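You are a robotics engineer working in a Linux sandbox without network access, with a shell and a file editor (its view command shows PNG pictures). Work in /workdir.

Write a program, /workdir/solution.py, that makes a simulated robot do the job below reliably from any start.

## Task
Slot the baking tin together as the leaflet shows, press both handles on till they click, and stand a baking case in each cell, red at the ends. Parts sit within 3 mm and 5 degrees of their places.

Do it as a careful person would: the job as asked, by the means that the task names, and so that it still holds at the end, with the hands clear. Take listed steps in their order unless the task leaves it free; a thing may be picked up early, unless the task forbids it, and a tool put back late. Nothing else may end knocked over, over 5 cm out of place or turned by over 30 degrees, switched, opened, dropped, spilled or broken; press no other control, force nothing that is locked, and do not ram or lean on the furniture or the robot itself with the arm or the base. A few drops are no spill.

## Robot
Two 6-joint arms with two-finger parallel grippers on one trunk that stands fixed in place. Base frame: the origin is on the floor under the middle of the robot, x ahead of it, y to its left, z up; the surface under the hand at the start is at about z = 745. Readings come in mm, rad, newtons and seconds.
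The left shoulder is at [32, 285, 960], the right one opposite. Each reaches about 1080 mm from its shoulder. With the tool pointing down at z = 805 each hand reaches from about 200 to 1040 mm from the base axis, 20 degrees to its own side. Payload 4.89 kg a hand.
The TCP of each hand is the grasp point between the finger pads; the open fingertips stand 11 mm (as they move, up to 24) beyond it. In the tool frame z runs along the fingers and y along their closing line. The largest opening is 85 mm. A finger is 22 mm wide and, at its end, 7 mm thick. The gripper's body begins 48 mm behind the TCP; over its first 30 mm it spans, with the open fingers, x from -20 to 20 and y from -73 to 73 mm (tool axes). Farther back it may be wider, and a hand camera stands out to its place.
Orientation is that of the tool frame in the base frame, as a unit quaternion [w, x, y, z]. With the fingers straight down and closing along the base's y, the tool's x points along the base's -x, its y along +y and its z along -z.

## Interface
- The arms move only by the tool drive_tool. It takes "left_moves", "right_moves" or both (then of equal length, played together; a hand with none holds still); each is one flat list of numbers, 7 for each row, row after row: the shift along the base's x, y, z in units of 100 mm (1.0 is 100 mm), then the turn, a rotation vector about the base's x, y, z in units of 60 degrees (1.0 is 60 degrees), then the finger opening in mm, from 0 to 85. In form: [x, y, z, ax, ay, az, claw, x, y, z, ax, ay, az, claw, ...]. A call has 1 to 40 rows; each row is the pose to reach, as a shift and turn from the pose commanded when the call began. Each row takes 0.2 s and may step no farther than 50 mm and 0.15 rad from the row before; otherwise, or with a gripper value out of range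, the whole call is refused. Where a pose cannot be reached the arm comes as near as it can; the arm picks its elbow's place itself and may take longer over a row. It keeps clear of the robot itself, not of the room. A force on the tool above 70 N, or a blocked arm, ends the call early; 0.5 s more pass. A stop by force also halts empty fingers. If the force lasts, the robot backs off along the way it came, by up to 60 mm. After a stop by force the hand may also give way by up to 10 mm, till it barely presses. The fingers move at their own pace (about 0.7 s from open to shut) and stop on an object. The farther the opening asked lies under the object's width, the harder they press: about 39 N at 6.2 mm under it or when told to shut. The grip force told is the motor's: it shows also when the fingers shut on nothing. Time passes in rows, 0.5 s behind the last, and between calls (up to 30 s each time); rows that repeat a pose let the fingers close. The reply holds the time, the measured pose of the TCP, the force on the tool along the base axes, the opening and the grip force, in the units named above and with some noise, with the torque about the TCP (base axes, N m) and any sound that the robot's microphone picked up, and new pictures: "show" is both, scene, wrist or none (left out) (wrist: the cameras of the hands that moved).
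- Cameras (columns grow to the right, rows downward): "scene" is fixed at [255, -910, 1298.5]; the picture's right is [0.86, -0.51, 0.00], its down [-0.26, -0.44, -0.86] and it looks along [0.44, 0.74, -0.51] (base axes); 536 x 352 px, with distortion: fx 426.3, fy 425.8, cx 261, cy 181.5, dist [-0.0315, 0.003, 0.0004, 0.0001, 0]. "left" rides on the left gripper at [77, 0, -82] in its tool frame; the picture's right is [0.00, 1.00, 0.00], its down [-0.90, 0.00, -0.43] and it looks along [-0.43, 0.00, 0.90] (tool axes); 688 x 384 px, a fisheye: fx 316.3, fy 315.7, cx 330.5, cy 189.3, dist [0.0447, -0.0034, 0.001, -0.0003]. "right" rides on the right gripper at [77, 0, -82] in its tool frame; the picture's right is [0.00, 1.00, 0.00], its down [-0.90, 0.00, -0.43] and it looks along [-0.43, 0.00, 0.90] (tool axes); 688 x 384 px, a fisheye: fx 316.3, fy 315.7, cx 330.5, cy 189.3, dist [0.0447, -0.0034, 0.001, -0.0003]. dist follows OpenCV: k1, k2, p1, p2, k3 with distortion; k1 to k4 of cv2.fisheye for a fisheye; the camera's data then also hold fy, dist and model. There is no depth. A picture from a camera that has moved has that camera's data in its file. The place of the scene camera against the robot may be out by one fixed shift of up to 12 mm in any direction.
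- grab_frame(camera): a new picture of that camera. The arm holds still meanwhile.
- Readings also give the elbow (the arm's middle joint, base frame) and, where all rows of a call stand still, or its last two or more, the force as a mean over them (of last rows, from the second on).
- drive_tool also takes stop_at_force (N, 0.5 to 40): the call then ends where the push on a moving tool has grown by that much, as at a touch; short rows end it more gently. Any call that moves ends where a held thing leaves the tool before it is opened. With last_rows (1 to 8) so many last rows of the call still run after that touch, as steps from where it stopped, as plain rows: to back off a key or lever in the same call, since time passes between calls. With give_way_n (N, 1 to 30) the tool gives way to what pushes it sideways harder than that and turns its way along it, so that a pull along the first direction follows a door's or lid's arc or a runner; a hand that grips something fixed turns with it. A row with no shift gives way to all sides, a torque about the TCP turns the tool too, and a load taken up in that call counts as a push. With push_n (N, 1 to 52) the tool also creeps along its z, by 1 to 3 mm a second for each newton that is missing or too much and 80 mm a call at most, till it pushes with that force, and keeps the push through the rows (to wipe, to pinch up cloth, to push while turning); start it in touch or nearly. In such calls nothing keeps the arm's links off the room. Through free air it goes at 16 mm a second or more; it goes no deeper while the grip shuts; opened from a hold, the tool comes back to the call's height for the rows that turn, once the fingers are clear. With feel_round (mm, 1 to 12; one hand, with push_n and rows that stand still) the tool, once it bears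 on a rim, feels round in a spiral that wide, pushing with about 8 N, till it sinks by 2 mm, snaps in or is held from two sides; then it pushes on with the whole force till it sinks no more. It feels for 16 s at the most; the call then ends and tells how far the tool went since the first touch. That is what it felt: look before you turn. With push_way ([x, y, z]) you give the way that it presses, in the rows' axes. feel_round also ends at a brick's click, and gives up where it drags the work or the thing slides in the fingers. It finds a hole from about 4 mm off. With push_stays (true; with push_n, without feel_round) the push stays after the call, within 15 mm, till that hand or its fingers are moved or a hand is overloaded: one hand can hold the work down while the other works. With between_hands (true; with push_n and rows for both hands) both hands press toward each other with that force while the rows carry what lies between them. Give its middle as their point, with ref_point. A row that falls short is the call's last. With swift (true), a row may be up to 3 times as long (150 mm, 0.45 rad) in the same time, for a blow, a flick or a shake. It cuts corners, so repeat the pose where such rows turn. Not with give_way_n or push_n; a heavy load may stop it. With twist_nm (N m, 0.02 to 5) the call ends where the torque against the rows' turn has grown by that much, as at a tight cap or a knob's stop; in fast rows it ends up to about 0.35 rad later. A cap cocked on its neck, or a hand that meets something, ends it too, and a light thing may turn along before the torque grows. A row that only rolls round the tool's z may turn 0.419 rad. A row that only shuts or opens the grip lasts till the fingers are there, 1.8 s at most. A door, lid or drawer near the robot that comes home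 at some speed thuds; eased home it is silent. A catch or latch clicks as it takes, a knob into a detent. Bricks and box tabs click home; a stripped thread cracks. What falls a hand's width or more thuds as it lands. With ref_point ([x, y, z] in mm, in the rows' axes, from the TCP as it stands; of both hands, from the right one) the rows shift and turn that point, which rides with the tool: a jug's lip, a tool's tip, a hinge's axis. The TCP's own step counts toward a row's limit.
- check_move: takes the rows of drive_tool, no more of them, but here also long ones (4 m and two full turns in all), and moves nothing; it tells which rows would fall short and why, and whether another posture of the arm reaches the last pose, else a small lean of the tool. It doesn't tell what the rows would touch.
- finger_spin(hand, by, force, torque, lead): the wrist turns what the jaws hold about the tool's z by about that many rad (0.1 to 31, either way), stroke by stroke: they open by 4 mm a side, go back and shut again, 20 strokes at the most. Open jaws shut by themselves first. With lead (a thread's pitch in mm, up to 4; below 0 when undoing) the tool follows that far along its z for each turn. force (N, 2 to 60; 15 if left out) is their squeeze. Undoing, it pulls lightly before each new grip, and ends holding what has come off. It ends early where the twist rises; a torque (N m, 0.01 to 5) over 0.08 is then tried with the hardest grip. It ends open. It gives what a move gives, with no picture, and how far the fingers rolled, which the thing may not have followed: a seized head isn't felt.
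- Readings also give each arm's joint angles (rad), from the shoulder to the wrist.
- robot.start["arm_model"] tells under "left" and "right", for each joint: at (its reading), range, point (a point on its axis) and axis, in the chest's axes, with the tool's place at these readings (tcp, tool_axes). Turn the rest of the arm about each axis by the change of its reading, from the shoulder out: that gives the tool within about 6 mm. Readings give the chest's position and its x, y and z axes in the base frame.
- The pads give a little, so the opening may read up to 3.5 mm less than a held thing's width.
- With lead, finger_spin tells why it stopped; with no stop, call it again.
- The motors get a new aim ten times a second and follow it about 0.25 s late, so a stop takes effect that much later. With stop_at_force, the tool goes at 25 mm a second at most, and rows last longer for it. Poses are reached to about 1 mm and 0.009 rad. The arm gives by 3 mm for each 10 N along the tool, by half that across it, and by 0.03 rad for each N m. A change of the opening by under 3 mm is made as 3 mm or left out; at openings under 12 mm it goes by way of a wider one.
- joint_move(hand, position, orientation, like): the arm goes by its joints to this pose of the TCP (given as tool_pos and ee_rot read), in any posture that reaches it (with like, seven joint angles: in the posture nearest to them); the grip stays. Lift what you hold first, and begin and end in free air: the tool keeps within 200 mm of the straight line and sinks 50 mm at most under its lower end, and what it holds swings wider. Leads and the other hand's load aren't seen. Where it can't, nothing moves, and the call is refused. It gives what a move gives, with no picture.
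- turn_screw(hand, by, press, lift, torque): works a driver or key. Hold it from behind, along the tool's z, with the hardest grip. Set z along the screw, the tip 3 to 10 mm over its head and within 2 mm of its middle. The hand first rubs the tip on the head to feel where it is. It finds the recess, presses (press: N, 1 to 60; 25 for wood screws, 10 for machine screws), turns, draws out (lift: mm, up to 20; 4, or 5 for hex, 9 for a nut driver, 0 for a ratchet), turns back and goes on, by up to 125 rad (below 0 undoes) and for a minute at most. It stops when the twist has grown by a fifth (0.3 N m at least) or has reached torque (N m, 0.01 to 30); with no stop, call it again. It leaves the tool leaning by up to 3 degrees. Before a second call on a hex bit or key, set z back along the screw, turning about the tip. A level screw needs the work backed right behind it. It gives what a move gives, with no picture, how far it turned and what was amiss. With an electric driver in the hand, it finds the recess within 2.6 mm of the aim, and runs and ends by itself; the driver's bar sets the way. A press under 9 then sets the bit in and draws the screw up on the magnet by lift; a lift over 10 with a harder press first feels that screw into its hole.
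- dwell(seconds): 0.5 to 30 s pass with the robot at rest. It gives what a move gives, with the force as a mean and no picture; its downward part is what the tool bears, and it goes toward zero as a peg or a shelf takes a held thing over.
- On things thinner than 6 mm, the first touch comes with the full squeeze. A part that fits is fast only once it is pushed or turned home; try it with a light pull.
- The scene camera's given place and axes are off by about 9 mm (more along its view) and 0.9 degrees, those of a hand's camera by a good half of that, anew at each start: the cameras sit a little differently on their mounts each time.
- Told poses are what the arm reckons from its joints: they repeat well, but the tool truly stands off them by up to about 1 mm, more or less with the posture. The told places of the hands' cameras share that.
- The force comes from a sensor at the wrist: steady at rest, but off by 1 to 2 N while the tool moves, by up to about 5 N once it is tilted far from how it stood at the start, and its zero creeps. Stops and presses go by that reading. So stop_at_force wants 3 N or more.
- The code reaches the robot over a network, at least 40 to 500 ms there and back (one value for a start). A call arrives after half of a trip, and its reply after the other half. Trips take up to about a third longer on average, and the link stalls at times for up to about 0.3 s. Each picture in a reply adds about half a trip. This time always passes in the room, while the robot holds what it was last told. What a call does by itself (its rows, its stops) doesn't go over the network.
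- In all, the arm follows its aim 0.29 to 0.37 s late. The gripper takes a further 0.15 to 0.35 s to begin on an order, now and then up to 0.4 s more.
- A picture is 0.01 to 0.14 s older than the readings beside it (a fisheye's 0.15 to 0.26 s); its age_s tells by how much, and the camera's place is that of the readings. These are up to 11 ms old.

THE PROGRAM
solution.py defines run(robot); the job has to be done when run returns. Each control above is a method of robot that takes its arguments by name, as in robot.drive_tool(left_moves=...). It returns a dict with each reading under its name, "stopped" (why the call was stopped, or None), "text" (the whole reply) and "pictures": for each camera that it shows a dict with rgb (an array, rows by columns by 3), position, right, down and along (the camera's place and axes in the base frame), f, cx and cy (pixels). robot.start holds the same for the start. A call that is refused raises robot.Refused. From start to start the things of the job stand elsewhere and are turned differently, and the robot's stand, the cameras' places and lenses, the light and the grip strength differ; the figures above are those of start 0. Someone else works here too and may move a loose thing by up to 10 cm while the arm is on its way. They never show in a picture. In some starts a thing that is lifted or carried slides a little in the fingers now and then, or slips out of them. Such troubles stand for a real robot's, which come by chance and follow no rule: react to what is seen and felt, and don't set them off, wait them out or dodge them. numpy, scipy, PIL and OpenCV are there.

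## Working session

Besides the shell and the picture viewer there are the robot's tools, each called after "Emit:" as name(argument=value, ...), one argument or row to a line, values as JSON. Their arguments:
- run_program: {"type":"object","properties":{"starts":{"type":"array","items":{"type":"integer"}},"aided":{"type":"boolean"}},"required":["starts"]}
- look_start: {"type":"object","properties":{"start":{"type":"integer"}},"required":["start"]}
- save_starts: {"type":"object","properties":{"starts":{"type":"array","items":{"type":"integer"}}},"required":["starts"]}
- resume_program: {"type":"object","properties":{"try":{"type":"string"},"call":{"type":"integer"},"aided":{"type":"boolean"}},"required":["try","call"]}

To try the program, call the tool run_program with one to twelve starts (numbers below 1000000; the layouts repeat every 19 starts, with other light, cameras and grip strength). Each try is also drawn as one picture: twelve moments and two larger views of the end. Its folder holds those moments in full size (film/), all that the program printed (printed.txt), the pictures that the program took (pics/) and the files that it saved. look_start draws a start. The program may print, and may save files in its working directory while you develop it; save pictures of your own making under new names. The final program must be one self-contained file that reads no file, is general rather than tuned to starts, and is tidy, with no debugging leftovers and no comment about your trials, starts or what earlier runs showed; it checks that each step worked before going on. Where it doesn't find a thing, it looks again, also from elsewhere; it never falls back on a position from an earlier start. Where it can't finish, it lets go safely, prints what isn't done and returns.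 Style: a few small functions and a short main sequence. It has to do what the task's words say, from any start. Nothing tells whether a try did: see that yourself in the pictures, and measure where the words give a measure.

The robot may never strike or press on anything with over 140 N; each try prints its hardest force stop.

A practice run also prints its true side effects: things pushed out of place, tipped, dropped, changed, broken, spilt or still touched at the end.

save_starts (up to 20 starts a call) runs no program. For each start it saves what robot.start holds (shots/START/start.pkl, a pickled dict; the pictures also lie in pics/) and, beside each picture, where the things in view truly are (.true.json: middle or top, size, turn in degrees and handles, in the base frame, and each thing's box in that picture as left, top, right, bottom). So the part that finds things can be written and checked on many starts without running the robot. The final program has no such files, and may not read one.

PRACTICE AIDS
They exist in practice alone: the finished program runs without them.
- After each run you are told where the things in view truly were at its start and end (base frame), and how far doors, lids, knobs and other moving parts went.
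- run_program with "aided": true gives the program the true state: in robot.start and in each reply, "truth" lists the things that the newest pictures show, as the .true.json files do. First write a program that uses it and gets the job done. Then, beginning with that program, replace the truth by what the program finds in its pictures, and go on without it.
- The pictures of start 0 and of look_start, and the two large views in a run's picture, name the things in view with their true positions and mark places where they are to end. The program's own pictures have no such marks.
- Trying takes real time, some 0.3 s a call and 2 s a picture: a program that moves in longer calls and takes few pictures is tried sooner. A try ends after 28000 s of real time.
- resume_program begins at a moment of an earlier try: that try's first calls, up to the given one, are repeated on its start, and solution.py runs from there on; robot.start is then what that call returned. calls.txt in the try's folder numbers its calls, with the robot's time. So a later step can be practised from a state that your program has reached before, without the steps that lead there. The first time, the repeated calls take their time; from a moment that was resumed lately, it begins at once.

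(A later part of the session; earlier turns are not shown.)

```bash
cd /workdir; ls; wc -l src/*; cat tmp/mkresume.py; cat build.sh
```

```text
ba.py
basic.py
build.sh
dev.py
devtail.py
geo.py
main1.py
montage.py
pics
runs
shots
solution.py
src
start0
tmp
   70 src/a_head.py
  169 src/b_models.py
  207 src/c_vision.py
  143 src/c_vision2.py
  167 src/d_hands.py
  205 src/e_bench.py
  360 src/f_task.py
 1321 total
"""mkresume.py RUN:CALL:BUILT:STOP ... : appends a dev hook that restores the bench at those moments"""
exec(open('/workdir/dev.py').read())
import re
S={}
for a in sys.argv[1:]:
    run,call,built,stop=a.split(':'); call=int(call); L=readlog(run); cal=pickle.load(open(f'runs/{run}/cal.pkl','rb'))
    notes=[l for l in open(f'runs/{run}/notes.txt') if l[:4].strip().isdigit() and int(l[:4])<=call]
    f=lambda l:[float(x) for x in re.findall(r'-?[\d.]+',l[l.index('('):l.index(')')])]
    tin=f([l for l in notes if '  tin (' in l or 'calibrated' in l][-1])
    seen=[f(l) for l in notes if 'seen' in l and ('wall' in l or 'divider' in l)][:8]
    rack=np.median([(s[0],s[1],(s[3]%180)-90) for s in seen],0)
    drv=[i for i in range(call+1) if L[i][0]=='drive_tool'][-1]; h='left' if 'left_moves' in L[drv][1] else 'right'
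    key=round(L[call][2]['left_tool_pos'][0]+L[call][2]['right_tool_pos'][0]+L[call][2]['left_tool_pos'][1])
    S[key]=dict(cal={k:(cal[k][0].tolist(),list(map(float,cal[k][1]))) for k in ('left','right')},tin=tin,rack=rack.tolist(),built=int(built),stop=int(stop),hand=h,slot=seen[0],
        pics={k:{q:list(map(float,L[0][2]['pictures'][k][q])) for q in ('position','right','down','along')} for k in ('left','right')})
    print(a,key,L[call][0],L[call][2][h+'_tool_pos'])
open('solution.py','a').write('''
_S = %r
def _run(robot):
    r = robot.start; k = r['left_tool_pos'][0] + r['right_tool_pos'][0] + r['left_tool_pos'][1]
    s = _S[min(_S, key=lambda q: abs(q - k))]
    robot.start = dict(r, pictures=s['pics']); b = Bench(robot)
    for h in b.hands: h.camera, h.white = map(np.array, s['cal'][h.side]); h.claw = h.gap
    b.pose = shift(*s['tin'][:3]) @ turn('z', s['tin'][3]); b.rack = shift(*s['rack'][:2], b.table + BOARD) @ turn('z', s['rack'][2])
    b.slot = shift(*s['slot'][:3]) @ turn('z', s['slot'][3])
    b.built = {i: STEPS[i] for i in range(s['built'])}; b.busy = b.hands[s['hand'] == 'right']
    b.trail = [b.busy.pose @ shift(z=40) @ DOWN]
    for step in range(s['built'], s['stop']): install(b, step)
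'''%S)
#!/bin/bash
# build.sh [final]
cd /workdir
python3 - "$1" <<'P'
import glob,sys
s="\n\n".join(open(f).read().rstrip("\n")+"\n" for f in sorted(glob.glob("src/*.py")))
if sys.argv[1]!="final": s+=open("devtail.py").read()
open("solution.py","w").write(s); compile(s,"solution.py","exec"); print(len(s.splitlines()),"lines")
P
```

```bash
cd /workdir; cat src/a_head.py src/b_models.py src/c_vision.py
```

```text
"""Slot the divided baking tin together, press its handles on and fill its cells.

Every part is found by fitting a model of its edges to pictures from the hand cameras.
Lengths are in mm, poses are 4 x 4 matrices in the base frame unless a name says otherwise.
"""
from contextlib import suppress
from copy import copy
from dataclasses import dataclass, replace
from functools import reduce

import cv2
import numpy as np
from scipy.optimize import least_squares
from scipy.spatial.transform import Rotation

inv, norm = np.linalg.inv, np.linalg.norm


class Trouble(Exception):
    """A step that did not work: what went wrong and, if a part got away, the pose it was last known in."""


# ---------------------------------------------------------------- poses

def shift(x=0.0, y=0.0, z=0.0):
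    pose = np.eye(4)
    pose[:3, 3] = x, y, z
    return pose


def turn(axis, degrees):
    pose = np.eye(4)
    pose[:3, :3] = Rotation.from_euler(axis, degrees, degrees=True).as_matrix()
    return pose


def nudged(poses, steps):
    """Poses moved by steps: a shift and a rotation vector about their own origins, in base axes."""
    steps = np.asarray(steps, float)
    out = np.array(np.broadcast_to(poses, steps.shape[:-1] + (4, 4)))
    out[..., :3, :3] = Rotation.from_rotvec(steps[..., 3:]).as_matrix() @ out[..., :3, :3]
    out[..., :3, 3] += steps[..., :3]
    return out


def step_between(a, b):
    """The step that takes pose a to pose b."""
    return np.r_[b[:3, 3] - a[:3, 3], Rotation.from_matrix(b[:3, :3] @ a[:3, :3].T).as_rotvec()]


def carry(pose, points):
    return np.asarray(points, float) @ pose[:3, :3].T + pose[:3, 3]


def heading(pose):
    return np.degrees(np.arctan2(pose[1, 0], pose[0, 0]))


def lean(pose):
    return np.degrees(np.arccos(np.clip(pose[2, 2], -1, 1)))


def upright(pose):
    return shift(*pose[:3, 3]) @ turn("z", heading(pose))


def grid(*axes):
    return np.stack(np.meshgrid(*axes, indexing="ij"), -1).reshape(-1, len(axes)).astype(float)


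# ---------------------------------------------------------------- models of the parts

# edges: rows of a point, a direction, the normals of the two faces that meet there, of which one must
#        face the eye, and of three planes that must all face it (zero where there is no such limit)
# boxes: solid blocks that hide what lies behind them; body: points that show the part's colour
@dataclass(eq=False)
class Model:
    name: str
    colour: str
    edges: np.ndarray
    boxes: np.ndarray
    body: np.ndarray


FLOOR, PLATE_HEIGHT, POST_TOP, PEG_TOP = 3.0, 44.0, 47.0, 56.0
POST_X, POST_Y, PITCH = 120.0, 62.0, 58.0
CASE_WIDTH, CASE_FOOT, CASE_HEIGHT = 47.0, 39.0, 56.0
BAR, GRIP = (142.0, 14.0, 8.0), (79.0, 11.5, 22.6)


def prism(outline, low, high, taper=1.0, spacing=3.0):
    """Edge samples of an anticlockwise outline raised from low (scaled by taper) to high."""
    top = np.c_[outline, np.full(len(outline), high)]
    foot = np.c_[np.multiply(outline, taper), np.full(len(outline), low)]
    sides = np.cross(np.roll(top, -1, 0) - top, top - foot)
    sides /= norm(sides, axis=1, keepdims=True)
    lines = []
    for i in range(len(top)):
        lines += [(top[i - 1], top[i], sides[i - 1], (0, 0, 1)),
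                  (foot[i - 1], foot[i], sides[i - 1], (0, 0, -1)),
                  (foot[i], top[i], sides[i - 1], sides[i])]
    rows = []
    for a, b, one, other in lines:
        count = round(norm(b - a) / spacing)
        rows += [(a + (b - a) * (k + 0.5) / count, (b - a) / norm(b - a), one, other) for k in range(count)]
    return np.pad(np.array(rows, float), ((0, 0), (0, 3), (0, 0)))


def rectangle(x0, x1, y0, y1):
    return np.array([(x0, y0), (x1, y0), (x1, y1), (x0, y1)], float)


def moved_edges(edges, pose):
    out = edges @ pose[:3, :3].T
    out[:, 0] += pose[:3, 3]
    return out


def moved_boxes(boxes, pose):
    """Boxes under a pose that only mirrors them or turns them by right angles."""
    return np.sort(carry(pose, boxes), axis=1)


def base_model():
    """The tin's base; its origin lies on the table under its middle."""
    post = [(114, 56), (114, 50), (118.1, 50), (118.1, 56), (121.9, 56), (121.9, 50), (128, 50),
            (128, 70), (108, 70), (108, 63.9), (114, 63.9), (114, 60.1), (108, 60.1), (108, 56)]
    ring = np.radians(np.arange(0, 360, 45))
    peg = np.c_[POST_X + 3 * np.cos(ring), POST_Y + 3 * np.sin(ring)]
    corner = np.concatenate([prism(post, FLOOR, POST_TOP), prism(peg, PEG_TOP - 1.5, PEG_TOP - 0.5)])
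    blocks = np.array([[(114, 50, 0), (128, 70, POST_TOP)], [(108, 56, 0), (128, 70, POST_TOP)]])
    mirrors = [np.diag([sx, sy, 1, 1]) for sx, sy in grid((-1, 1), (-1, 1))]
    edges = [prism(rectangle(-136, 136, -78, 78), 0, FLOOR)] + [moved_edges(corner, m) for m in mirrors]
    boxes = [[[(-136, -78, 0), (136, 78, FLOOR)]]] + [moved_boxes(blocks, m) for m in mirrors]
    return Model("tin base", "grey", np.concatenate(edges), np.concatenate(boxes),
                 grid(np.linspace(-120, 120, 7), np.linspace(-66, 66, 4), [FLOOR]))


def plate_model(name, colour, length, top_notches, low_notches):
    """An upright plate along x; its origin is the middle of its lower edge."""
    end, high = length / 2, PLATE_HEIGHT
    notch = [(-3.9, 0), (-1.9, 2.5), (-1.9, 22), (1.9, 22), (1.9, 2.5), (3.9, 0)]
    outline = [(-end, 0)] + [(x + u, v) for x in low_notches for u, v in notch] + [(end, 0)]
    outline += [(end, high - 1.5), (end - 1.5, high)]
    outline += [(x - u, high - v) for x in top_notches[::-1] for u, v in notch]
    outline += [(1.5 - end, high), (-end, high - 1.5)]
    return Model(name, colour, moved_edges(prism(outline, -1.5, 1.5), turn("x", 90)),
                 np.array([[(-end, -1.5, 0), (end, 1.5, high)]]),
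                 grid(np.linspace(5 - end, end - 5, 8), [0], (12, 25, 35)))


def handle_model():
    """A handle along x; its origin is the middle of its underside."""
    (length, width, thick), (grip, narrow, high) = BAR, GRIP
    ring = np.radians(np.arange(0, -360, -45))
    edges = [prism(rectangle(-length / 2, length / 2, -width / 2, width / 2), 0, thick),
             prism(rectangle(-grip / 2, grip / 2, -narrow / 2, narrow / 2), thick, high)]
    for y in (-POST_Y, POST_Y):
        hole = prism(np.c_[y + 3.3 * np.cos(ring), 3.3 * np.sin(ring)], 0, thick)
        hole = hole[abs(hole[:, 1, 2]) < 0.5]
        hole[:, 2] = hole[:, 3]
        edges.append(hole)
    boxes = np.array([[(-length / 2, -width / 2, 0), (length / 2, width / 2, thick)],
                      [(-grip / 2, -narrow / 2, 0), (grip / 2, narrow / 2, high)]])
    body = np.r_[grid(np.linspace(-67, 67, 12), (-3, 3), [4]), grid(np.linspace(-36, 36, 8), [0], (12, 18))]
    return Model("handle", "black", np.concatenate(edges), boxes, body)


def case_model(colour):
    """A hollow baking case with rounded corners; its origin is the middle of its foot."""
    half, taper = CASE_WIDTH / 2, CASE_FOOT / CASE_WIDTH
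    quarters = [turn("z", angle) for angle in (0, 90, 180, 270)]
    outline = np.concatenate([carry(q, [(half, half - 3.5, 0), (half - 3.5, half, 0)])[:, :2] for q in quarters])
    outer = prism(outline, 0, CASE_HEIGHT, taper)
    rising = outer[:, 1, 2] > 0.5
    silhouettes = [outer[rising][:, rows] * np.c_[[1, 1, 1, 1, -1, 0, 0]] for rows in ([0, 1, 2, 2, 3, 5, 6], [0, 1, 3, 3, 2, 5, 6])]
    lip = prism(outline * (half - 1.1) / half, CASE_HEIGHT - 1, CASE_HEIGHT)
    floor = prism(outline * (taper - 0.04), 0, 1.2)
    floor = floor[floor[:, 3, 2] > 0.5]
    mouth = rectangle(1 - half, half - 1, 1 - half, half - 1)
    rays = np.c_[mouth, np.full(4, CASE_HEIGHT)] - floor[:, :1]
    floor[:, 2:] = np.cross(rays, np.roll(rays, -1, 1))[:, [0, 0, 1, 2, 3]]
    body = np.r_[grid((-15, 0, 15), (-15, 0, 15), [5]), grid((-19, 0, 19), (-19, 0, 19), (28, 52))]
    return Model(colour + " baking case", colour, np.concatenate([outer[~rising], *silhouettes, lip[lip[:, 3, 2] > 0.5], floor]),
                 np.array([[(-19, -19, 1), (19, 19, 52)]], float), body)


def fingers_model():
    """The two pads of an open gripper, in the tool frame."""
    outline = [(-10.8, -26.4), (10.8, -26.4), (10.8, 7.5), (8.3, 10.8), (-8.3, 10.8), (-10.8, 7.5)]
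    pad = moved_edges(prism(outline, 42.65, 49.4, spacing=1.5), turn("x", 90))
    pad = pad[(pad[:, 0, 0] < 10.7) | (pad[:, 0, 2] < 7.4)]
    return Model("fingers", "black", np.concatenate([pad, moved_edges(pad, np.diag([1, -1, 1, 1]))]),
                 np.zeros((0, 2, 3)), grid((-6, 6), (-43, 43), (-20, -8, 4)))


def joined(model, part, place):
    """The model with a part fixed to it."""
    return replace(model, edges=np.concatenate([model.edges, moved_edges(part.edges, place)]),
                   boxes=np.concatenate([model.boxes, moved_boxes(part.boxes, place)]))


FINGERS, BASE, HANDLE = fingers_model(), base_model(), handle_model()
CREAM_CASE, RED_CASE = case_model("cream"), case_model("red")
CROSSINGS = (-PITCH, 0, PITCH)
LONG_WALL = plate_model("long wall", "grey", 226, CROSSINGS, ())
SHORT_WALL = plate_model("short wall", "grey", 110, (0,), ())
LONG_DIVIDER = plate_model("long divider", "gold", 260, CROSSINGS, (-POST_X, POST_X))
SHORT_DIVIDER = plate_model("short divider", "gold", 144, (), (-POST_Y, 0, POST_Y))


PLATES, CASES = (LONG_WALL, SHORT_WALL, LONG_DIVIDER, SHORT_DIVIDER), (CREAM_CASE, RED_CASE)

SEAT, ACROSS = 4.0, turn("z", 90)
STEPS = ([(LONG_WALL, shift(0, y, SEAT)) for y in (-POST_Y, POST_Y)]
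         + [(SHORT_WALL, shift(x, 0, SEAT) @ ACROSS) for x in (-POST_X, POST_X)]
         + [(LONG_DIVIDER, shift(0, 0, SEAT))]
         + [(SHORT_DIVIDER, shift(x, 0, SEAT) @ ACROSS) for x in CROSSINGS]
         + [(HANDLE, shift(x, 0, SEAT + PLATE_HEIGHT) @ ACROSS) for x in (-POST_X, POST_X)]
         + [(CREAM_CASE, shift(x, y, SEAT)) for x, y in grid((-29, 29), (-31, 31))]
         + [(RED_CASE, shift(x, y, SEAT)) for x, y in grid((-87, 87), (-31, 31))])


RACK_TOPS = np.concatenate([grid(range(-156, 157, 4), range(-135, 136, 5), [0]),
                            grid(range(-156, 157, 4), (-34, -29, -24, 24, 29, 34), (7, 14))])    # its board and rails
FLOOR_TOP = grid(range(-136, 137, 4), range(-78, 79, 4), [SEAT])


def twins(model):
    """The turns that leave a part looking the same."""
    return [turn("z", angle) for angle in range(0, 360, 90 if model in CASES else 180)]


def middle(model, pose):
    return carry(pose, model.boxes[0].mean(0))


def lowest(model, pose):
    return carry(pose, model.edges[:, 0])[:, 2].min()
# ---------------------------------------------------------------- pictures

def sample(image, pixels, how=cv2.INTER_LINEAR):
    """The image's values at any array of pixel places; zero outside of it."""
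    flat = pixels.reshape(-1, 2).astype(np.float32)
    padded = np.resize(flat, (len(flat) // 1000 + 1, 1000, 2))
    values = cv2.remap(image, padded, None, how).reshape(-1, *image.shape[2:])
    return values[:len(flat)].reshape(pixels.shape[:-1] + image.shape[2:])


def hidden(eye, points, boxes, margin=0.3):
    """Which points lie behind or inside one of the boxes, shrunk by the margin."""
    rays = (points - eye)[:, None] + 1e-9
    a, b = (boxes[:, 0] + margin - eye) / rays, (boxes[:, 1] - margin - eye) / rays
    enter, leave = np.minimum(a, b).max(2), np.maximum(a, b).min(2)
    return ((enter < leave) & (enter < 1) & (leave > 0)).any(1)


def fingertip(gap):
    """How far the fingertips stand beyond the TCP at this opening."""
    return np.interp(gap, (0, 20, 40, 60, 85), (24, 23.7, 22, 18.5, 11))


def gripper_boxes(gap):
    """Blocks that cover the fingers and their links, in the tool frame."""
    tip, inner = fingertip(gap), gap / 2
    one = np.array([[(-11, inner, tip - 45), (11, inner + 8, tip)],
                    [(-11, inner, tip - 45), (11, inner + 13.3, tip - 6.5)],
                    [(-14, inner - 4, tip - 60), (14, inner + 30, tip - 42)],
                    [(-20, max(inner - 22, 0), -90), (20, inner + 32, tip - 55)]])
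    return np.concatenate([one, moved_boxes(one, np.diag([1, -1, 1, 1]))])


class View:
    """A picture from a hand camera at tool @ camera; the gripper is masked out if its opening is given."""

    def __init__(self, picture, tool, camera, gap, white):
        self.picture, self.tool, self.pose, self.gap, self.white = picture, tool, tool @ camera, gap, white
        tone = cv2.GaussianBlur(np.log(picture["rgb"].astype(np.float32) + 20), (0, 0), 0.6)
        tone = 2 * tone - tone.mean(2, keepdims=True)
        self.slopes = [cv2.Scharr(tone, -1, dx, 1 - dx) / 32 for dx in (1, 0)]
        self.clear = self.clear_mask()
        self.tinted = self.clear * (cv2.blur(picture["rgb"][..., 1], (3, 3)) < 240)    # not washed out by glare
        self.maps = {}

    def pixels(self, local):
        """Fisheye projection of points in the camera's frame."""
        p = self.picture
        radius = np.hypot(local[..., 0], local[..., 1]) + 1e-9
        angle = np.minimum(np.arctan2(radius, local[..., 2]), 1.5)
        scale = angle * np.polyval([*p["dist"][::-1], 1], angle * angle) / radius
        return local[..., :2] * scale[..., None] * (p["f"], p["fy"]) + (p["cx"], p["cy"])

    def project(self, points):
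        return self.pixels(carry(inv(self.pose), points))

    def clear_mask(self):
        """1 where the picture shows the room, 0 on the gripper and beyond the lens's circle."""
        mask = (cv2.blur(self.picture["rgb"].max(2), (5, 5)) > 4).astype(np.float32)
        mask[:, 60:-60] = 1
        for low, high in () if self.gap is None else gripper_boxes(self.gap):
            points = carry(self.tool, grid(*np.linspace(low, high, 4).T))
            cv2.fillConvexPoly(mask, cv2.convexHull(self.project(points).astype(np.int32)), 0)
        return cv2.erode(mask, np.ones((7, 7)), borderValue=0)

    def tints(self):
        """Log red over green and green over blue, less those of grey, and log brightness."""
        tone = np.log(cv2.GaussianBlur(self.picture["rgb"].astype(np.float32), (0, 0), 1) + 4)
        return tone[..., 0] - tone[..., 1] - self.white[0], tone[..., 1] - tone[..., 2] - self.white[1], tone[..., 1]

    def colour(self, name):
        """How well each pixel matches a named colour, from 0 to 1."""
        if name not in self.maps:
            rg, gb, light = self.tints()
            margins = {"wood": (rg + gb - 0.18, rg + 0.02),
                       "grey": (0.22 - rg, 0.22 - gb, rg + 0.12, light - 3.0),
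                       "black": (0.12 - rg, 0.12 - gb, (5.0 - light) / 4),
                       "gold": (gb - 0.36, gb - rg - 0.12),
                       "red": (rg - gb - 0.3, rg - 0.4),
                       "cream": (gb - 0.06, 0.19 - rg, gb - rg + 0.02, 0.36 - gb, light - 3.5)}[name]
            self.maps[name] = np.clip(0.5 + np.min(margins, 0) / 0.08, 0, 1) * self.tinted
        return self.maps[name]

    def without(self, model, pose):
        """The same picture with the edges of a known thing wiped out."""
        wiped, mask = copy(self), np.ones_like(self.clear)
        edges = self.visible_edges(model, pose)
        ends = self.project(carry(pose, edges[:, :1] + edges[:, 1:2] * [[-1.5], [1.5]]))
        cv2.polylines(mask, list(np.rint(ends).astype(np.int32)), False, 0, 3)
        wiped.slopes, wiped.maps = [slope * mask[..., None] for slope in self.slopes], {}
        return wiped

    def visible_edges(self, model, pose):
        eye = carry(inv(pose), self.pose[:3, 3])
        edges = model.edges[in_sight(model.edges, eye[None])[0]]
        return edges[edges[:, 6].any(1) | ~hidden(eye, edges[:, 0], model.boxes)]

    def edge_field(self, blur):
        """Edge strength times the cosine and sine of twice the edge normal's angle, spread by blur pixels."""
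        if blur not in self.maps:
            gx, gy = self.slopes
            field = np.dstack([(gx * gx - gy * gy).mean(2), 2 * (gx * gy).mean(2)])
            field *= (self.clear / ((gx * gx + gy * gy).mean(2) + 0.05 ** 2))[..., None]
            field = cv2.GaussianBlur(field, (0, 0), blur) * max(1, blur / 1.5)
            self.maps[blur] = field / np.maximum(1, norm(field, axis=2, keepdims=True))
        return self.maps[blur]


# ---------------------------------------------------------------- fitting a model to pictures

FLAT, UPRIGHT, FREE = [0, 1, 5], [0, 1, 2, 5], [0, 1, 2, 3, 4, 5]
COARSE, FINE = (5, 5, 3, 3, 3, 1.5, 1.5, 1, 1), (3, 3, 1.5, 1, 1)    # blurs in pixels
RANDOM = np.random.default_rng(0)


def reach_of(model):
    """How far the model's points move for a unit of each of a step's six numbers."""
    return np.r_[np.ones(3), np.full(3, norm(model.edges[:, 0], axis=1).mean())]


def in_sight(edges, eyes):
    """For each eye, which edges face it."""
    normals = edges[:, 2:].transpose(1, 2, 0)
    front = eyes @ normals >= (normals * edges[:, 0].T).sum(1, keepdims=True)
    return front[:2].any(0) & front[2:].all(0)


def rate(views, model, poses, blur):
    """For each pose, how well the model's edges and colour agree with the pictures, from 0 to 1."""
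    edges = model.edges[RANDOM.permutation(len(model.edges))[:240]]
    total = weight = 0
    for view in views:
        local = inv(view.pose) @ poses
        axes, origin = local[:, :3, :3].transpose(0, 2, 1), local[:, None, :3, 3]
        eye = -(axes @ local[:, :3, 3:])[..., 0]
        at = view.pixels(edges[:, 0] @ axes + origin)
        dx, dy = np.moveaxis(view.pixels((edges[:, 0] + edges[:, 1]) @ axes + origin) - at, -1, 0)
        field = sample(view.edge_field(blur), at)
        match = (field[..., 0] * (dy * dy - dx * dx) - field[..., 1] * 2 * dx * dy) / (dx * dx + dy * dy + 1e-6)
        seen = in_sight(edges, eye) * sample(view.clear, at)
        inside = view.pixels(model.body @ axes + origin)
        colour = sample(view.colour(model.colour), inside).sum(1) / (sample(view.tinted, inside).sum(1) + 1)
        total += (match * seen).sum(1) * 0.7 + colour * seen.sum(1) * 0.3
        weight += seen.sum(1)
    return total / (weight + 20)


def search(views, model, seeds, free, blurs, width=30):
    """Climb from so many of the best seeds while the edges are sharpened; the poses found, best first."""
    def rated(poses, blur):
        return np.concatenate([rate(views, model, poses[i:i + 500], blur) for i in range(0, len(poses), 500)])

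    poses = np.asarray(seeds)
    scores, spread = rated(poses, blurs[0]), np.isin(range(6), free) / reach_of(model)
    for count, blur in zip(np.geomspace(width, 8, len(blurs)).astype(int), blurs):
        poses = poses[np.argsort(-scores)[:count]]
        steps = RANDOM.normal(0, 0.7 * blur, (len(poses), max(400 // len(poses), 14), 6)) * spread
        steps[:, 0] = 0
        trials = nudged(np.repeat(poses, steps.shape[1], 0), steps.reshape(-1, 6))
        scores = rated(trials, blur).reshape(len(poses), -1)
        poses = trials.reshape(len(poses), -1, 4, 4)[np.arange(len(poses)), scores.argmax(1)]
        scores = scores.max(1)
    return poses[np.argsort(-scores)]


def edge_offsets(view, model, pose, span, screens):
    """For the model's edge samples in sight: how far along its normal the nearest edge in the
    picture lies (pixels), that edge's weight, and how each of a step's numbers moves the sample."""
    edges = view.visible_edges(model, pose)
    points = carry(pose, edges[:, 0])
    at = view.project(points)
    along = view.project(carry(pose, edges[:, 0] + edges[:, 1])) - at
    keep = (sample(view.clear, at) > 0.9) & (norm(along, axis=1) > 0.2)
    keep &= sample(view.tinted, at[:, None] + grid((-2, 2), (-2, 2))).any(1)
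    for frame, boxes in screens:
        keep &= ~hidden(carry(inv(frame), view.pose[:3, 3]), carry(inv(frame), points), boxes, -1.0)
    points, at, along = points[keep], at[keep], along[keep] / norm(along[keep], axis=1, keepdims=True)
    normal = along[:, ::-1] * (1, -1)
    ticks = np.arange(-span - 1, span + 1.1, 0.5)
    strip = (at[:, None] + ticks[:, None] * normal[:, None])[None] + np.multiply.outer((-1, 0, 1), along)[:, :, None]
    gx, gy = (sample(slope, strip, cv2.INTER_CUBIC).mean(0) for slope in view.slopes)
    across = norm(gx * normal[:, None, :1] + gy * normal[:, None, 1:], axis=2)
    askew = norm(gx * along[:, None, :1] + gy * along[:, None, 1:], axis=2)
    before, mid, after = across[:, :-2], across[:, 1:-1], across[:, 2:]
    offsets = ticks[1:-1] + 0.25 * (before - after) / np.minimum(before - 2 * mid + after, -1e-9)
    strength = np.maximum(mid - askew[:, 1:-1], 0) ** 2
    weights = (mid >= before) & (mid > after)
    weights = weights * strength / (strength + 0.05 ** 2)
    best = (np.arange(len(at)), (weights / (1 + (2 * offsets / span) ** 2)).argmax(1))
    moves = np.stack([((view.project(points + axis) - at) * normal).sum(1) for axis in np.eye(3)], 1)
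    return np.clip(offsets[best], -span, span), weights[best], np.c_[moves, np.cross(points - pose[:3, 3], moves)]


def refine(views, model, pose, free, screens=()):
    """Fit the pose to a fraction of a pixel; also gives the share of the edges in sight that were found."""
    damping = np.diag(0.05 * reach_of(model)[free] ** 2)
    for span in (4, 3, 2, 2):
        offsets, weights, moves = map(np.concatenate, zip(*(edge_offsets(v, model, pose, span, screens) for v in views)))
        moves, step = moves[:, free], np.zeros(6)
        for _ in range(6):
            misses = offsets - moves @ step[free]
            trust = weights / (1 + (misses / (0.3 * span)) ** 2) ** 2
            step[free] = np.linalg.solve(moves.T * trust @ moves + damping, moves.T @ (trust * offsets))
        pose = nudged(pose, step)
    return pose, (weights * (abs(misses) < 1)).sum() / (len(weights) + 10)
```

```bash
cd /workdir; cat src/c_vision2.py src/d_hands.py
```

```text
# ---------------------------------------------------------------- finding things on the table

TABLE, BOARD, CELL = 745.0, 10.0, 3.0
PLAN = np.stack(np.meshgrid(np.arange(240, 930, CELL), np.arange(-720, 720, CELL), indexing="ij"), -1)


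def edge_plan(views, height):
    """A map of the edges that all views agree on at that height; a value's phase is twice the edge's heading."""
    points = np.dstack([PLAN, np.full(PLAN.shape[:2], height)])
    total = weight = 0
    for view in views:
        at = view.project(points)
        ahead = np.gradient(at, axis=0) @ (1, 1j)
        seen = sample(view.clear, at) * abs(ahead) ** 2
        total += seen * -(sample(view.edge_field(1), at) @ (1, -1j)) * (ahead / abs(ahead)) ** 2
        weight += seen
    return total / (weight + 1)


def footprints(plan, size, count, z):
    """The places and headings where the outline of a rectangle best fits the map, as (score, pose)."""
    half = np.divide(size, 2)
    radius = int(norm(half + 15) / CELL) + 1
    ticks = np.arange(-radius, radius + 1) * CELL
    best, angles = np.zeros(plan.shape), np.zeros(plan.shape)
    for angle in np.arange(-90, 90, min(10, 400 / size[0])):
        beyond = abs(grid(ticks, ticks) @ turn("z", angle)[:2, :2]) - half
        sides = np.exp(-beyond[:, ::-1] ** 2 / 8) * np.select([beyond < 0, beyond < 15], [1, -0.4])
        kernel = (sides @ (1, -1)).reshape(len(ticks), -1) / sides.clip(0).sum()
        match = cv2.filter2D((plan * np.exp(-2j * np.radians(angle))).real, -1, kernel, borderType=cv2.BORDER_CONSTANT)
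        angles[match > best] = angle
        best = np.maximum(best, match)
    found = []
    for _ in range(count):
        index = np.unravel_index(best.argmax(), best.shape)
        found.append((best[index], shift(*PLAN[index], z) @ turn("z", angles[index])))
        best[(abs((PLAN - PLAN[index]) @ found[-1][1][:2, :2]) < np.maximum(half, 12)).all(2)] = 0
    return found


def fit(views, model, seeds, free, screens=(), blurs=COARSE, width=30):
    """The best pose near the seeds, and the share of its edges that were found."""
    fits = [refine(views, model, pose, free, screens) for pose in search(views, model, seeds, free, blurs, width)[:3]]
    poses, shares = map(np.array, zip(*fits))
    return fits[np.argmax(shares + 2 * rate(views, model, poses, 1))]


def fitted_camera(views, base_poses, fingers_seen):
    """The camera's place on the tool, and the base's pose, that best explain several views."""
    points, pads = BASE.edges[::25, 0], FINGERS.edges[::8, 0]
    seen = [view.project(carry(pose, points)) for view, pose in zip(views, base_poses)]
    first, pads_at = inv(views[0].tool) @ views[0].pose, views[0].pixels(carry(fingers_seen, pads))

    def poses(x):
        return nudged(first, x[:6]), nudged(upright(base_poses[0]), np.r_[x[6:9], 0, 0, x[9]])

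    def misses(x):
        camera, base = poses(x)
        rows = [view.pixels(carry(inv(view.tool @ camera) @ base, points)) - at for view, at in zip(views, seen)]
        return np.r_[np.ravel(rows), 2 * np.ravel(views[0].pixels(carry(inv(camera), pads)) - pads_at)]

    result = least_squares(misses, np.zeros(10), loss="soft_l1", x_scale="jac")
    return *poses(result.x), np.median(abs(result.fun))


def nearest(views, model, pose, count=4):
    """The views that show most of the model."""
    points = carry(pose, model.body)
    shown = [sample(v.clear, v.project(points)).mean() / norm(v.pose[:3, 3] - pose[:3, 3]) ** 2 for v in views]
    return [views[i] for i in np.argsort(shown)[::-1][:count] if shown[i] > 0] or views[:1]


def resting(model, rest):
    """The model turned by rest, set down on z = 0 round the origin; also its footprint and that outline's height."""
    edges = moved_edges(model.edges, rest)
    low, high = edges[:, 0].min(0), edges[:, 0].max(0)
    rim = (edges[:, 2:4, 2].max(1) > 0.9) & (abs(edges[:, 1, 2]) < 0.2) & ~edges[:, 6].any(1)
    return shift(*(-(low + high)[:2] / 2), -low[2]) @ rest, (high - low)[:2], np.median(edges[rim, 0, 2]) - low[2]


def share_of(views, colour, points):
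    """How many of the points show that colour."""
    at = [view.project(points) for view in views]
    shown = sum(sample(view.colour(colour), pixels).sum() for view, pixels in zip(views, at))
    return shown / (sum(sample(view.tinted, pixels).sum() for view, pixels in zip(views, at)) + 1)


def loose_fit(views, model, seeds, screens=(), may_tip=True):
    """The pose near the seeds and how sure it is; the part counts as tipped only if that fits clearly better."""
    pose, share = fit(views, model, seeds, UPRIGHT, screens)
    tipped = fit(views, model, seeds, FREE, screens) if may_tip else (pose, share)
    if tipped[1] > share + (0.06 if model in PLATES else 0.02):
        pose, share = tipped
    return pose, share * min(1, share_of(views, model.colour, carry(pose, model.body)) + 0.35)


def find(views, model, rests, heights, count):
    """Where the views show the model resting in one of these ways at one of these heights, as (pose, share)."""
    found = []
    for rest in rests:
        rest, size, rim = resting(model, rest)
        for _, spot in (item for z in heights for item in footprints(edge_plan(views, z + rim), size, count, z)):
            seeds = [spot @ twin @ rest for twin in twins(model)]
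            near = nearest(views, model, seeds[0])
            around = carry(spot, grid((-1, 0, 1), (-1, 0, 1), [0]) * np.r_[size / 2 + 35, 0])
            if share_of(near, model.colour, carry(seeds[0], model.body)) > 0.3 and share_of(near, "wood", around) > 0.5:
                found.append(loose_fit(near, model, seeds, may_tip=model in (HANDLE, *CASES)))
    return sorted(found, key=lambda item: -item[1])


def turned_over(model, pose):
    """Seeds round the pose for the ways up that are easily taken for one another."""
    centre = shift(*model.boxes[0].mean(0))
    turns = [turn("x", angle) for angle in ((0, 180) if model in PLATES else (0, 90, 180, 270))]
    turns += [turn("y", angle) for angle in (90, 270) if model in CASES]
    return [pose @ centre @ shift(x) @ way @ inv(centre) for way in turns for x in range(-18, 19, 6)]


def scattered(model, point, count=40000):
    """Random poses in which a dropped part may have come to rest round a point of the table."""
    angles = RANDOM.normal(0, (28, 14, 0), (count, 3)) * (RANDOM.random((count, 1)) < 0.6)
    angles += np.c_[RANDOM.choice((0, 90), count), np.zeros(count), RANDOM.uniform(0, 360, count)]
    poses = np.tile(np.eye(4), (count, 1, 1))
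    poses[:, :3, :3] = Rotation.from_euler("xyz", angles, degrees=True).as_matrix()
    corners = grid(*model.boxes[0].T) @ poses[:, :3, :3].transpose(0, 2, 1)
    lifts = RANDOM.random(count) * RANDOM.choice((14, 14, 58), count) - corners[..., 2].min(1)
    poses[:, :3, 3] = point + np.c_[RANDOM.normal(0, 55, (count, 2)) - corners.mean(1)[:, :2], lifts]
    return poses


def find_fallen(views, model, point, screens):
    """Where the views show the model in any pose round the point, as (pose, share), best first."""
    found = []
    for _ in range(4):
        pose, share = fit(views, model, scattered(model, point), FREE, screens, (5, 5) + COARSE, 400)
        pose, share = fit(views, model, turned_over(model, pose), FREE, screens, FINE)
        colour = share_of(views, model.colour, carry(pose, model.body))
        away = norm(middle(model, pose)[:2] - point[:2])
        note("  fallen", ps(pose), middle(model, pose), share, colour, away)
        if share > 0.36 and colour > 0.45 and away < 150 and lowest(model, pose) > point[2] - 5:
            found.append((pose, share - away / 1000))
        views = [view.without(model, pose) for view in views]
    return sorted(found, key=lambda item: -item[1])
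# ---------------------------------------------------------------- the hands

DOWN = turn("y", 180)
OPEN = 85.0
CLEAR = 88.0    # nothing that is worked with stands this high over the table
ARM, WRIST = 810.0, (100.0, 133.0, 245.0)    # the arm's usable length; the wrist's offsets ahead, aside and to the TCP


def pointing(yaw=0.0, tilt=0.0):
    """The tool's orientation: fingers down, tipped away from the camera's side by tilt, turned by yaw."""
    return turn("z", yaw) @ turn("y", -tilt) @ DOWN


def swing_of(tool):
    """The rotation vector that tips the fingers from straight down to the tool's direction."""
    axis = np.cross((0, 0, -1), tool[:3, 2])
    return axis / (norm(axis) + 1e-12) * np.arctan2(norm(axis), -tool[2, 2])


def yaw_of(tool):
    """How far the tool is turned from having its camera on the robot's side."""
    return heading(nudged(tool, np.r_[0, 0, 0, -swing_of(tool)]) @ DOWN)


class Hand:
    """One arm with its gripper and camera. Both hands share one dict of the latest readings."""

    def __init__(self, robot, side, readings):
        self.robot, self.side, self.readings = robot, side, readings
        self.sign, self.claw, self.white = 1 if side == "left" else -1, OPEN, (-0.04, 0.0)
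        picture = robot.start["pictures"][side]
        told = shift(*picture["position"])
        told[:3, :3] = Rotation.from_matrix(np.c_[picture["right"], picture["down"], picture["along"]]).as_matrix()
        self.aim, self.camera = self.pose, inv(self.pose) @ told
        self.shoulder = carry(shift(*readings["chest position"]), robot.start["arm_model"][side]["point"][0])
        self.load = self.held = None    # the part in the fingers and its pose there
        self.source = None    # the tool's pose at which that part was taken, if it is held from its side
        self.sounds = ""

    @property
    def pose(self):
        pose = shift(*self.readings[self.side + "_tool_pos"])
        pose[:3, :3] = Rotation.from_quat(np.roll(self.readings[self.side + "_ee_rot"], -1)).as_matrix()
        return pose

    @property
    def gap(self):
        return self.readings[self.side + "_finger_gap"]

    @property
    def holding(self):
        return self.gap > self.claw + 1.3 and self.readings[self.side + "_gripper_force"] > 2

    def stretch(self, tool):
        """The arm's heading for that pose of the tool, and how far the pose lies beyond its reach (below 0: within)."""
        x, y, z = carry(tool, (0, 0, -WRIST[2])) - self.shoulder
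        out = np.sqrt(max(x * x + y * y - WRIST[1] ** 2, 1))
        ahead = np.arctan2(y, x) + self.sign * np.arctan2(WRIST[1], out)
        pitch = np.arctan2(tool[:2, 2] @ (np.cos(ahead), np.sin(ahead)), -tool[2, 2])
        return ahead, out - WRIST[0] * np.cos(pitch) - np.sqrt(ARM ** 2 - (z - WRIST[0] * np.sin(pitch)) ** 2)

    def within_reach(self, tool):
        ahead, excess = self.stretch(tool)
        return shift(*-max(excess, 0) * np.array([np.cos(ahead), np.sin(ahead)])) @ tool

    def strain(self, point):
        """How unfit the arm is for work at that point; 0 if it reaches there with ease."""
        excess = self.stretch(shift(*point[:2], point[2] + 90) @ DOWN)[1]
        return max(excess + 35, 0) + 10 * max(excess + 10, 0)

    def path(self, start, end, pace):
        """Evenly spaced poses up to end, kept within reach, that turn the wrist the way round that its joint allows."""
        ends = []
        for tool in (start, end):
            ahead = self.stretch(tool)[0]
            yaw = ahead + (np.radians(yaw_of(tool)) - ahead + np.pi) % (2 * np.pi) - np.pi
            ends.append(np.r_[tool[:3, 3], swing_of(tool), yaw])
        moved, swung, turned = map(norm, np.split(ends[1] - ends[0], (3, 6)))
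        count = int(max((moved + 250 * swung) / pace, (swung + turned) / min(0.14, pace / 150))) + 1
        rows = np.linspace(*ends, count + 1)[1:]
        return [self.within_reach(nudged(pointing(np.degrees(row[6])), row[:6])) for row in rows]

    def drive(self, poses, **options):
        """Play the poses as rows and keep track of the pose commanded; gives the reason for a stop, if any."""
        for first in range(0, len(poses), 40):
            part = poses[first:first + 40]
            steps = [step_between(self.aim, pose) / np.repeat((100, np.pi / 3), 3) for pose in part]
            options[self.side + "_moves"] = [float(value) for step in steps for value in (*step, self.claw)]
            try:
                reply = self.robot.drive_tool(**options)
            except self.robot.Refused as refusal:
                raise Trouble(str(refusal)) from None
            self.readings.update(reply)
            self.sounds += reply.get("heard") or ""
            stopped, miss = reply["stopped"], step_between(part[-1], self.pose)
            arrived = not stopped and "out of reach" not in reply["text"]
            self.aim = nudged(part[-1], miss / 5 * (norm(miss[:3]) < 2)) if arrived else self.pose
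            if self.load and (not self.holding or "left the tool" in (stopped or "")):
                lost, self.load = self.load, None
                raise Trouble(f"the {lost.name} slipped out of the fingers", self.pose @ self.held)
            if not arrived:
                return stopped
        return None

    def go(self, *targets, pace=40.0):
        """Move through free air and come to rest."""
        poses = [self.aim]
        for target in targets:
            poses += self.path(poses[-1], target, pace)
        stopped = self.drive(poses[1:] + poses[-1:] * 2)
        if stopped:
            raise Trouble(stopped)

    def travel(self, target, height):
        """Go up to at least that height, across and down to the target."""
        ends = [self.aim.copy(), target.copy()]
        for end in ends:
            end[2, 3] = max(end[2, 3], height)
        self.go(*ends, target, pace=30.0 if self.load else 40.0)

    def arrive(self, target, height):
        self.travel(target, height)
        miss = step_between(target, self.pose)
        if norm(miss[:3]) > 2.5 or norm(miss[3:]) > 0.03:
            raise Trouble(f"the {self.side} hand cannot reach {target[:3, 3].round()}")

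    def feel(self, target, force, pace=2.0):
        """Creep towards the target until the tool meets that force; gives the distance left."""
        self.drive(self.path(self.aim, target, pace), stop_at_force=force)
        return norm(step_between(self.pose, target)[:3])

    def grip(self, claw):
        self.claw, self.load = claw, None
        self.drive([self.aim] * 3)

    def screens(self):
        """What the hand's load hides from the camera."""
        return [(self.pose @ self.held, self.load.boxes)] if self.load else []

    def picture(self):
        picture = self.robot.grab_frame(camera=self.side)["pictures"][self.side]
        return View(picture, self.pose, self.camera, self.gap, self.white)

    def look(self, point, distance, yaw, tilt, height):
        """A picture with the point in its middle, or as near to that as the arm reaches."""
        tool = pointing(yaw, tilt)
        lens = tool @ self.camera
        self.travel(shift(*(point - lens[:3, 3] - distance * lens[:3, 2])) @ tool, height)
        return self.picture()

    def look_round(self, point, twist=0):
        """Pictures of the point from four sides."""
        self.claw = OPEN
        return [self.look(point, distance, yaw + twist, tilt, 0)
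                for distance, yaw, tilt in ((310, 0, 15), (290, 80, -5), (330, 0, -25), (290, -80, -5))]

    def withdraw(self, height):
        """Draw the tool back along its fingers and then up, until it is at that height."""
        if self.aim[2, 3] < height - 1:
            back = self.aim @ shift(z=-min(30, height - self.aim[2, 3]))
            self.go(back, shift(z=height - back[2, 3]) @ back, pace=10)

    def park(self):
        home = shift(430, 560 * self.sign, 1040) @ DOWN
        if norm(step_between(home, self.pose)) > 5:
            self.go(self.aim @ shift(z=-60), pace=15)
            self.arrive(home, 1000)
```

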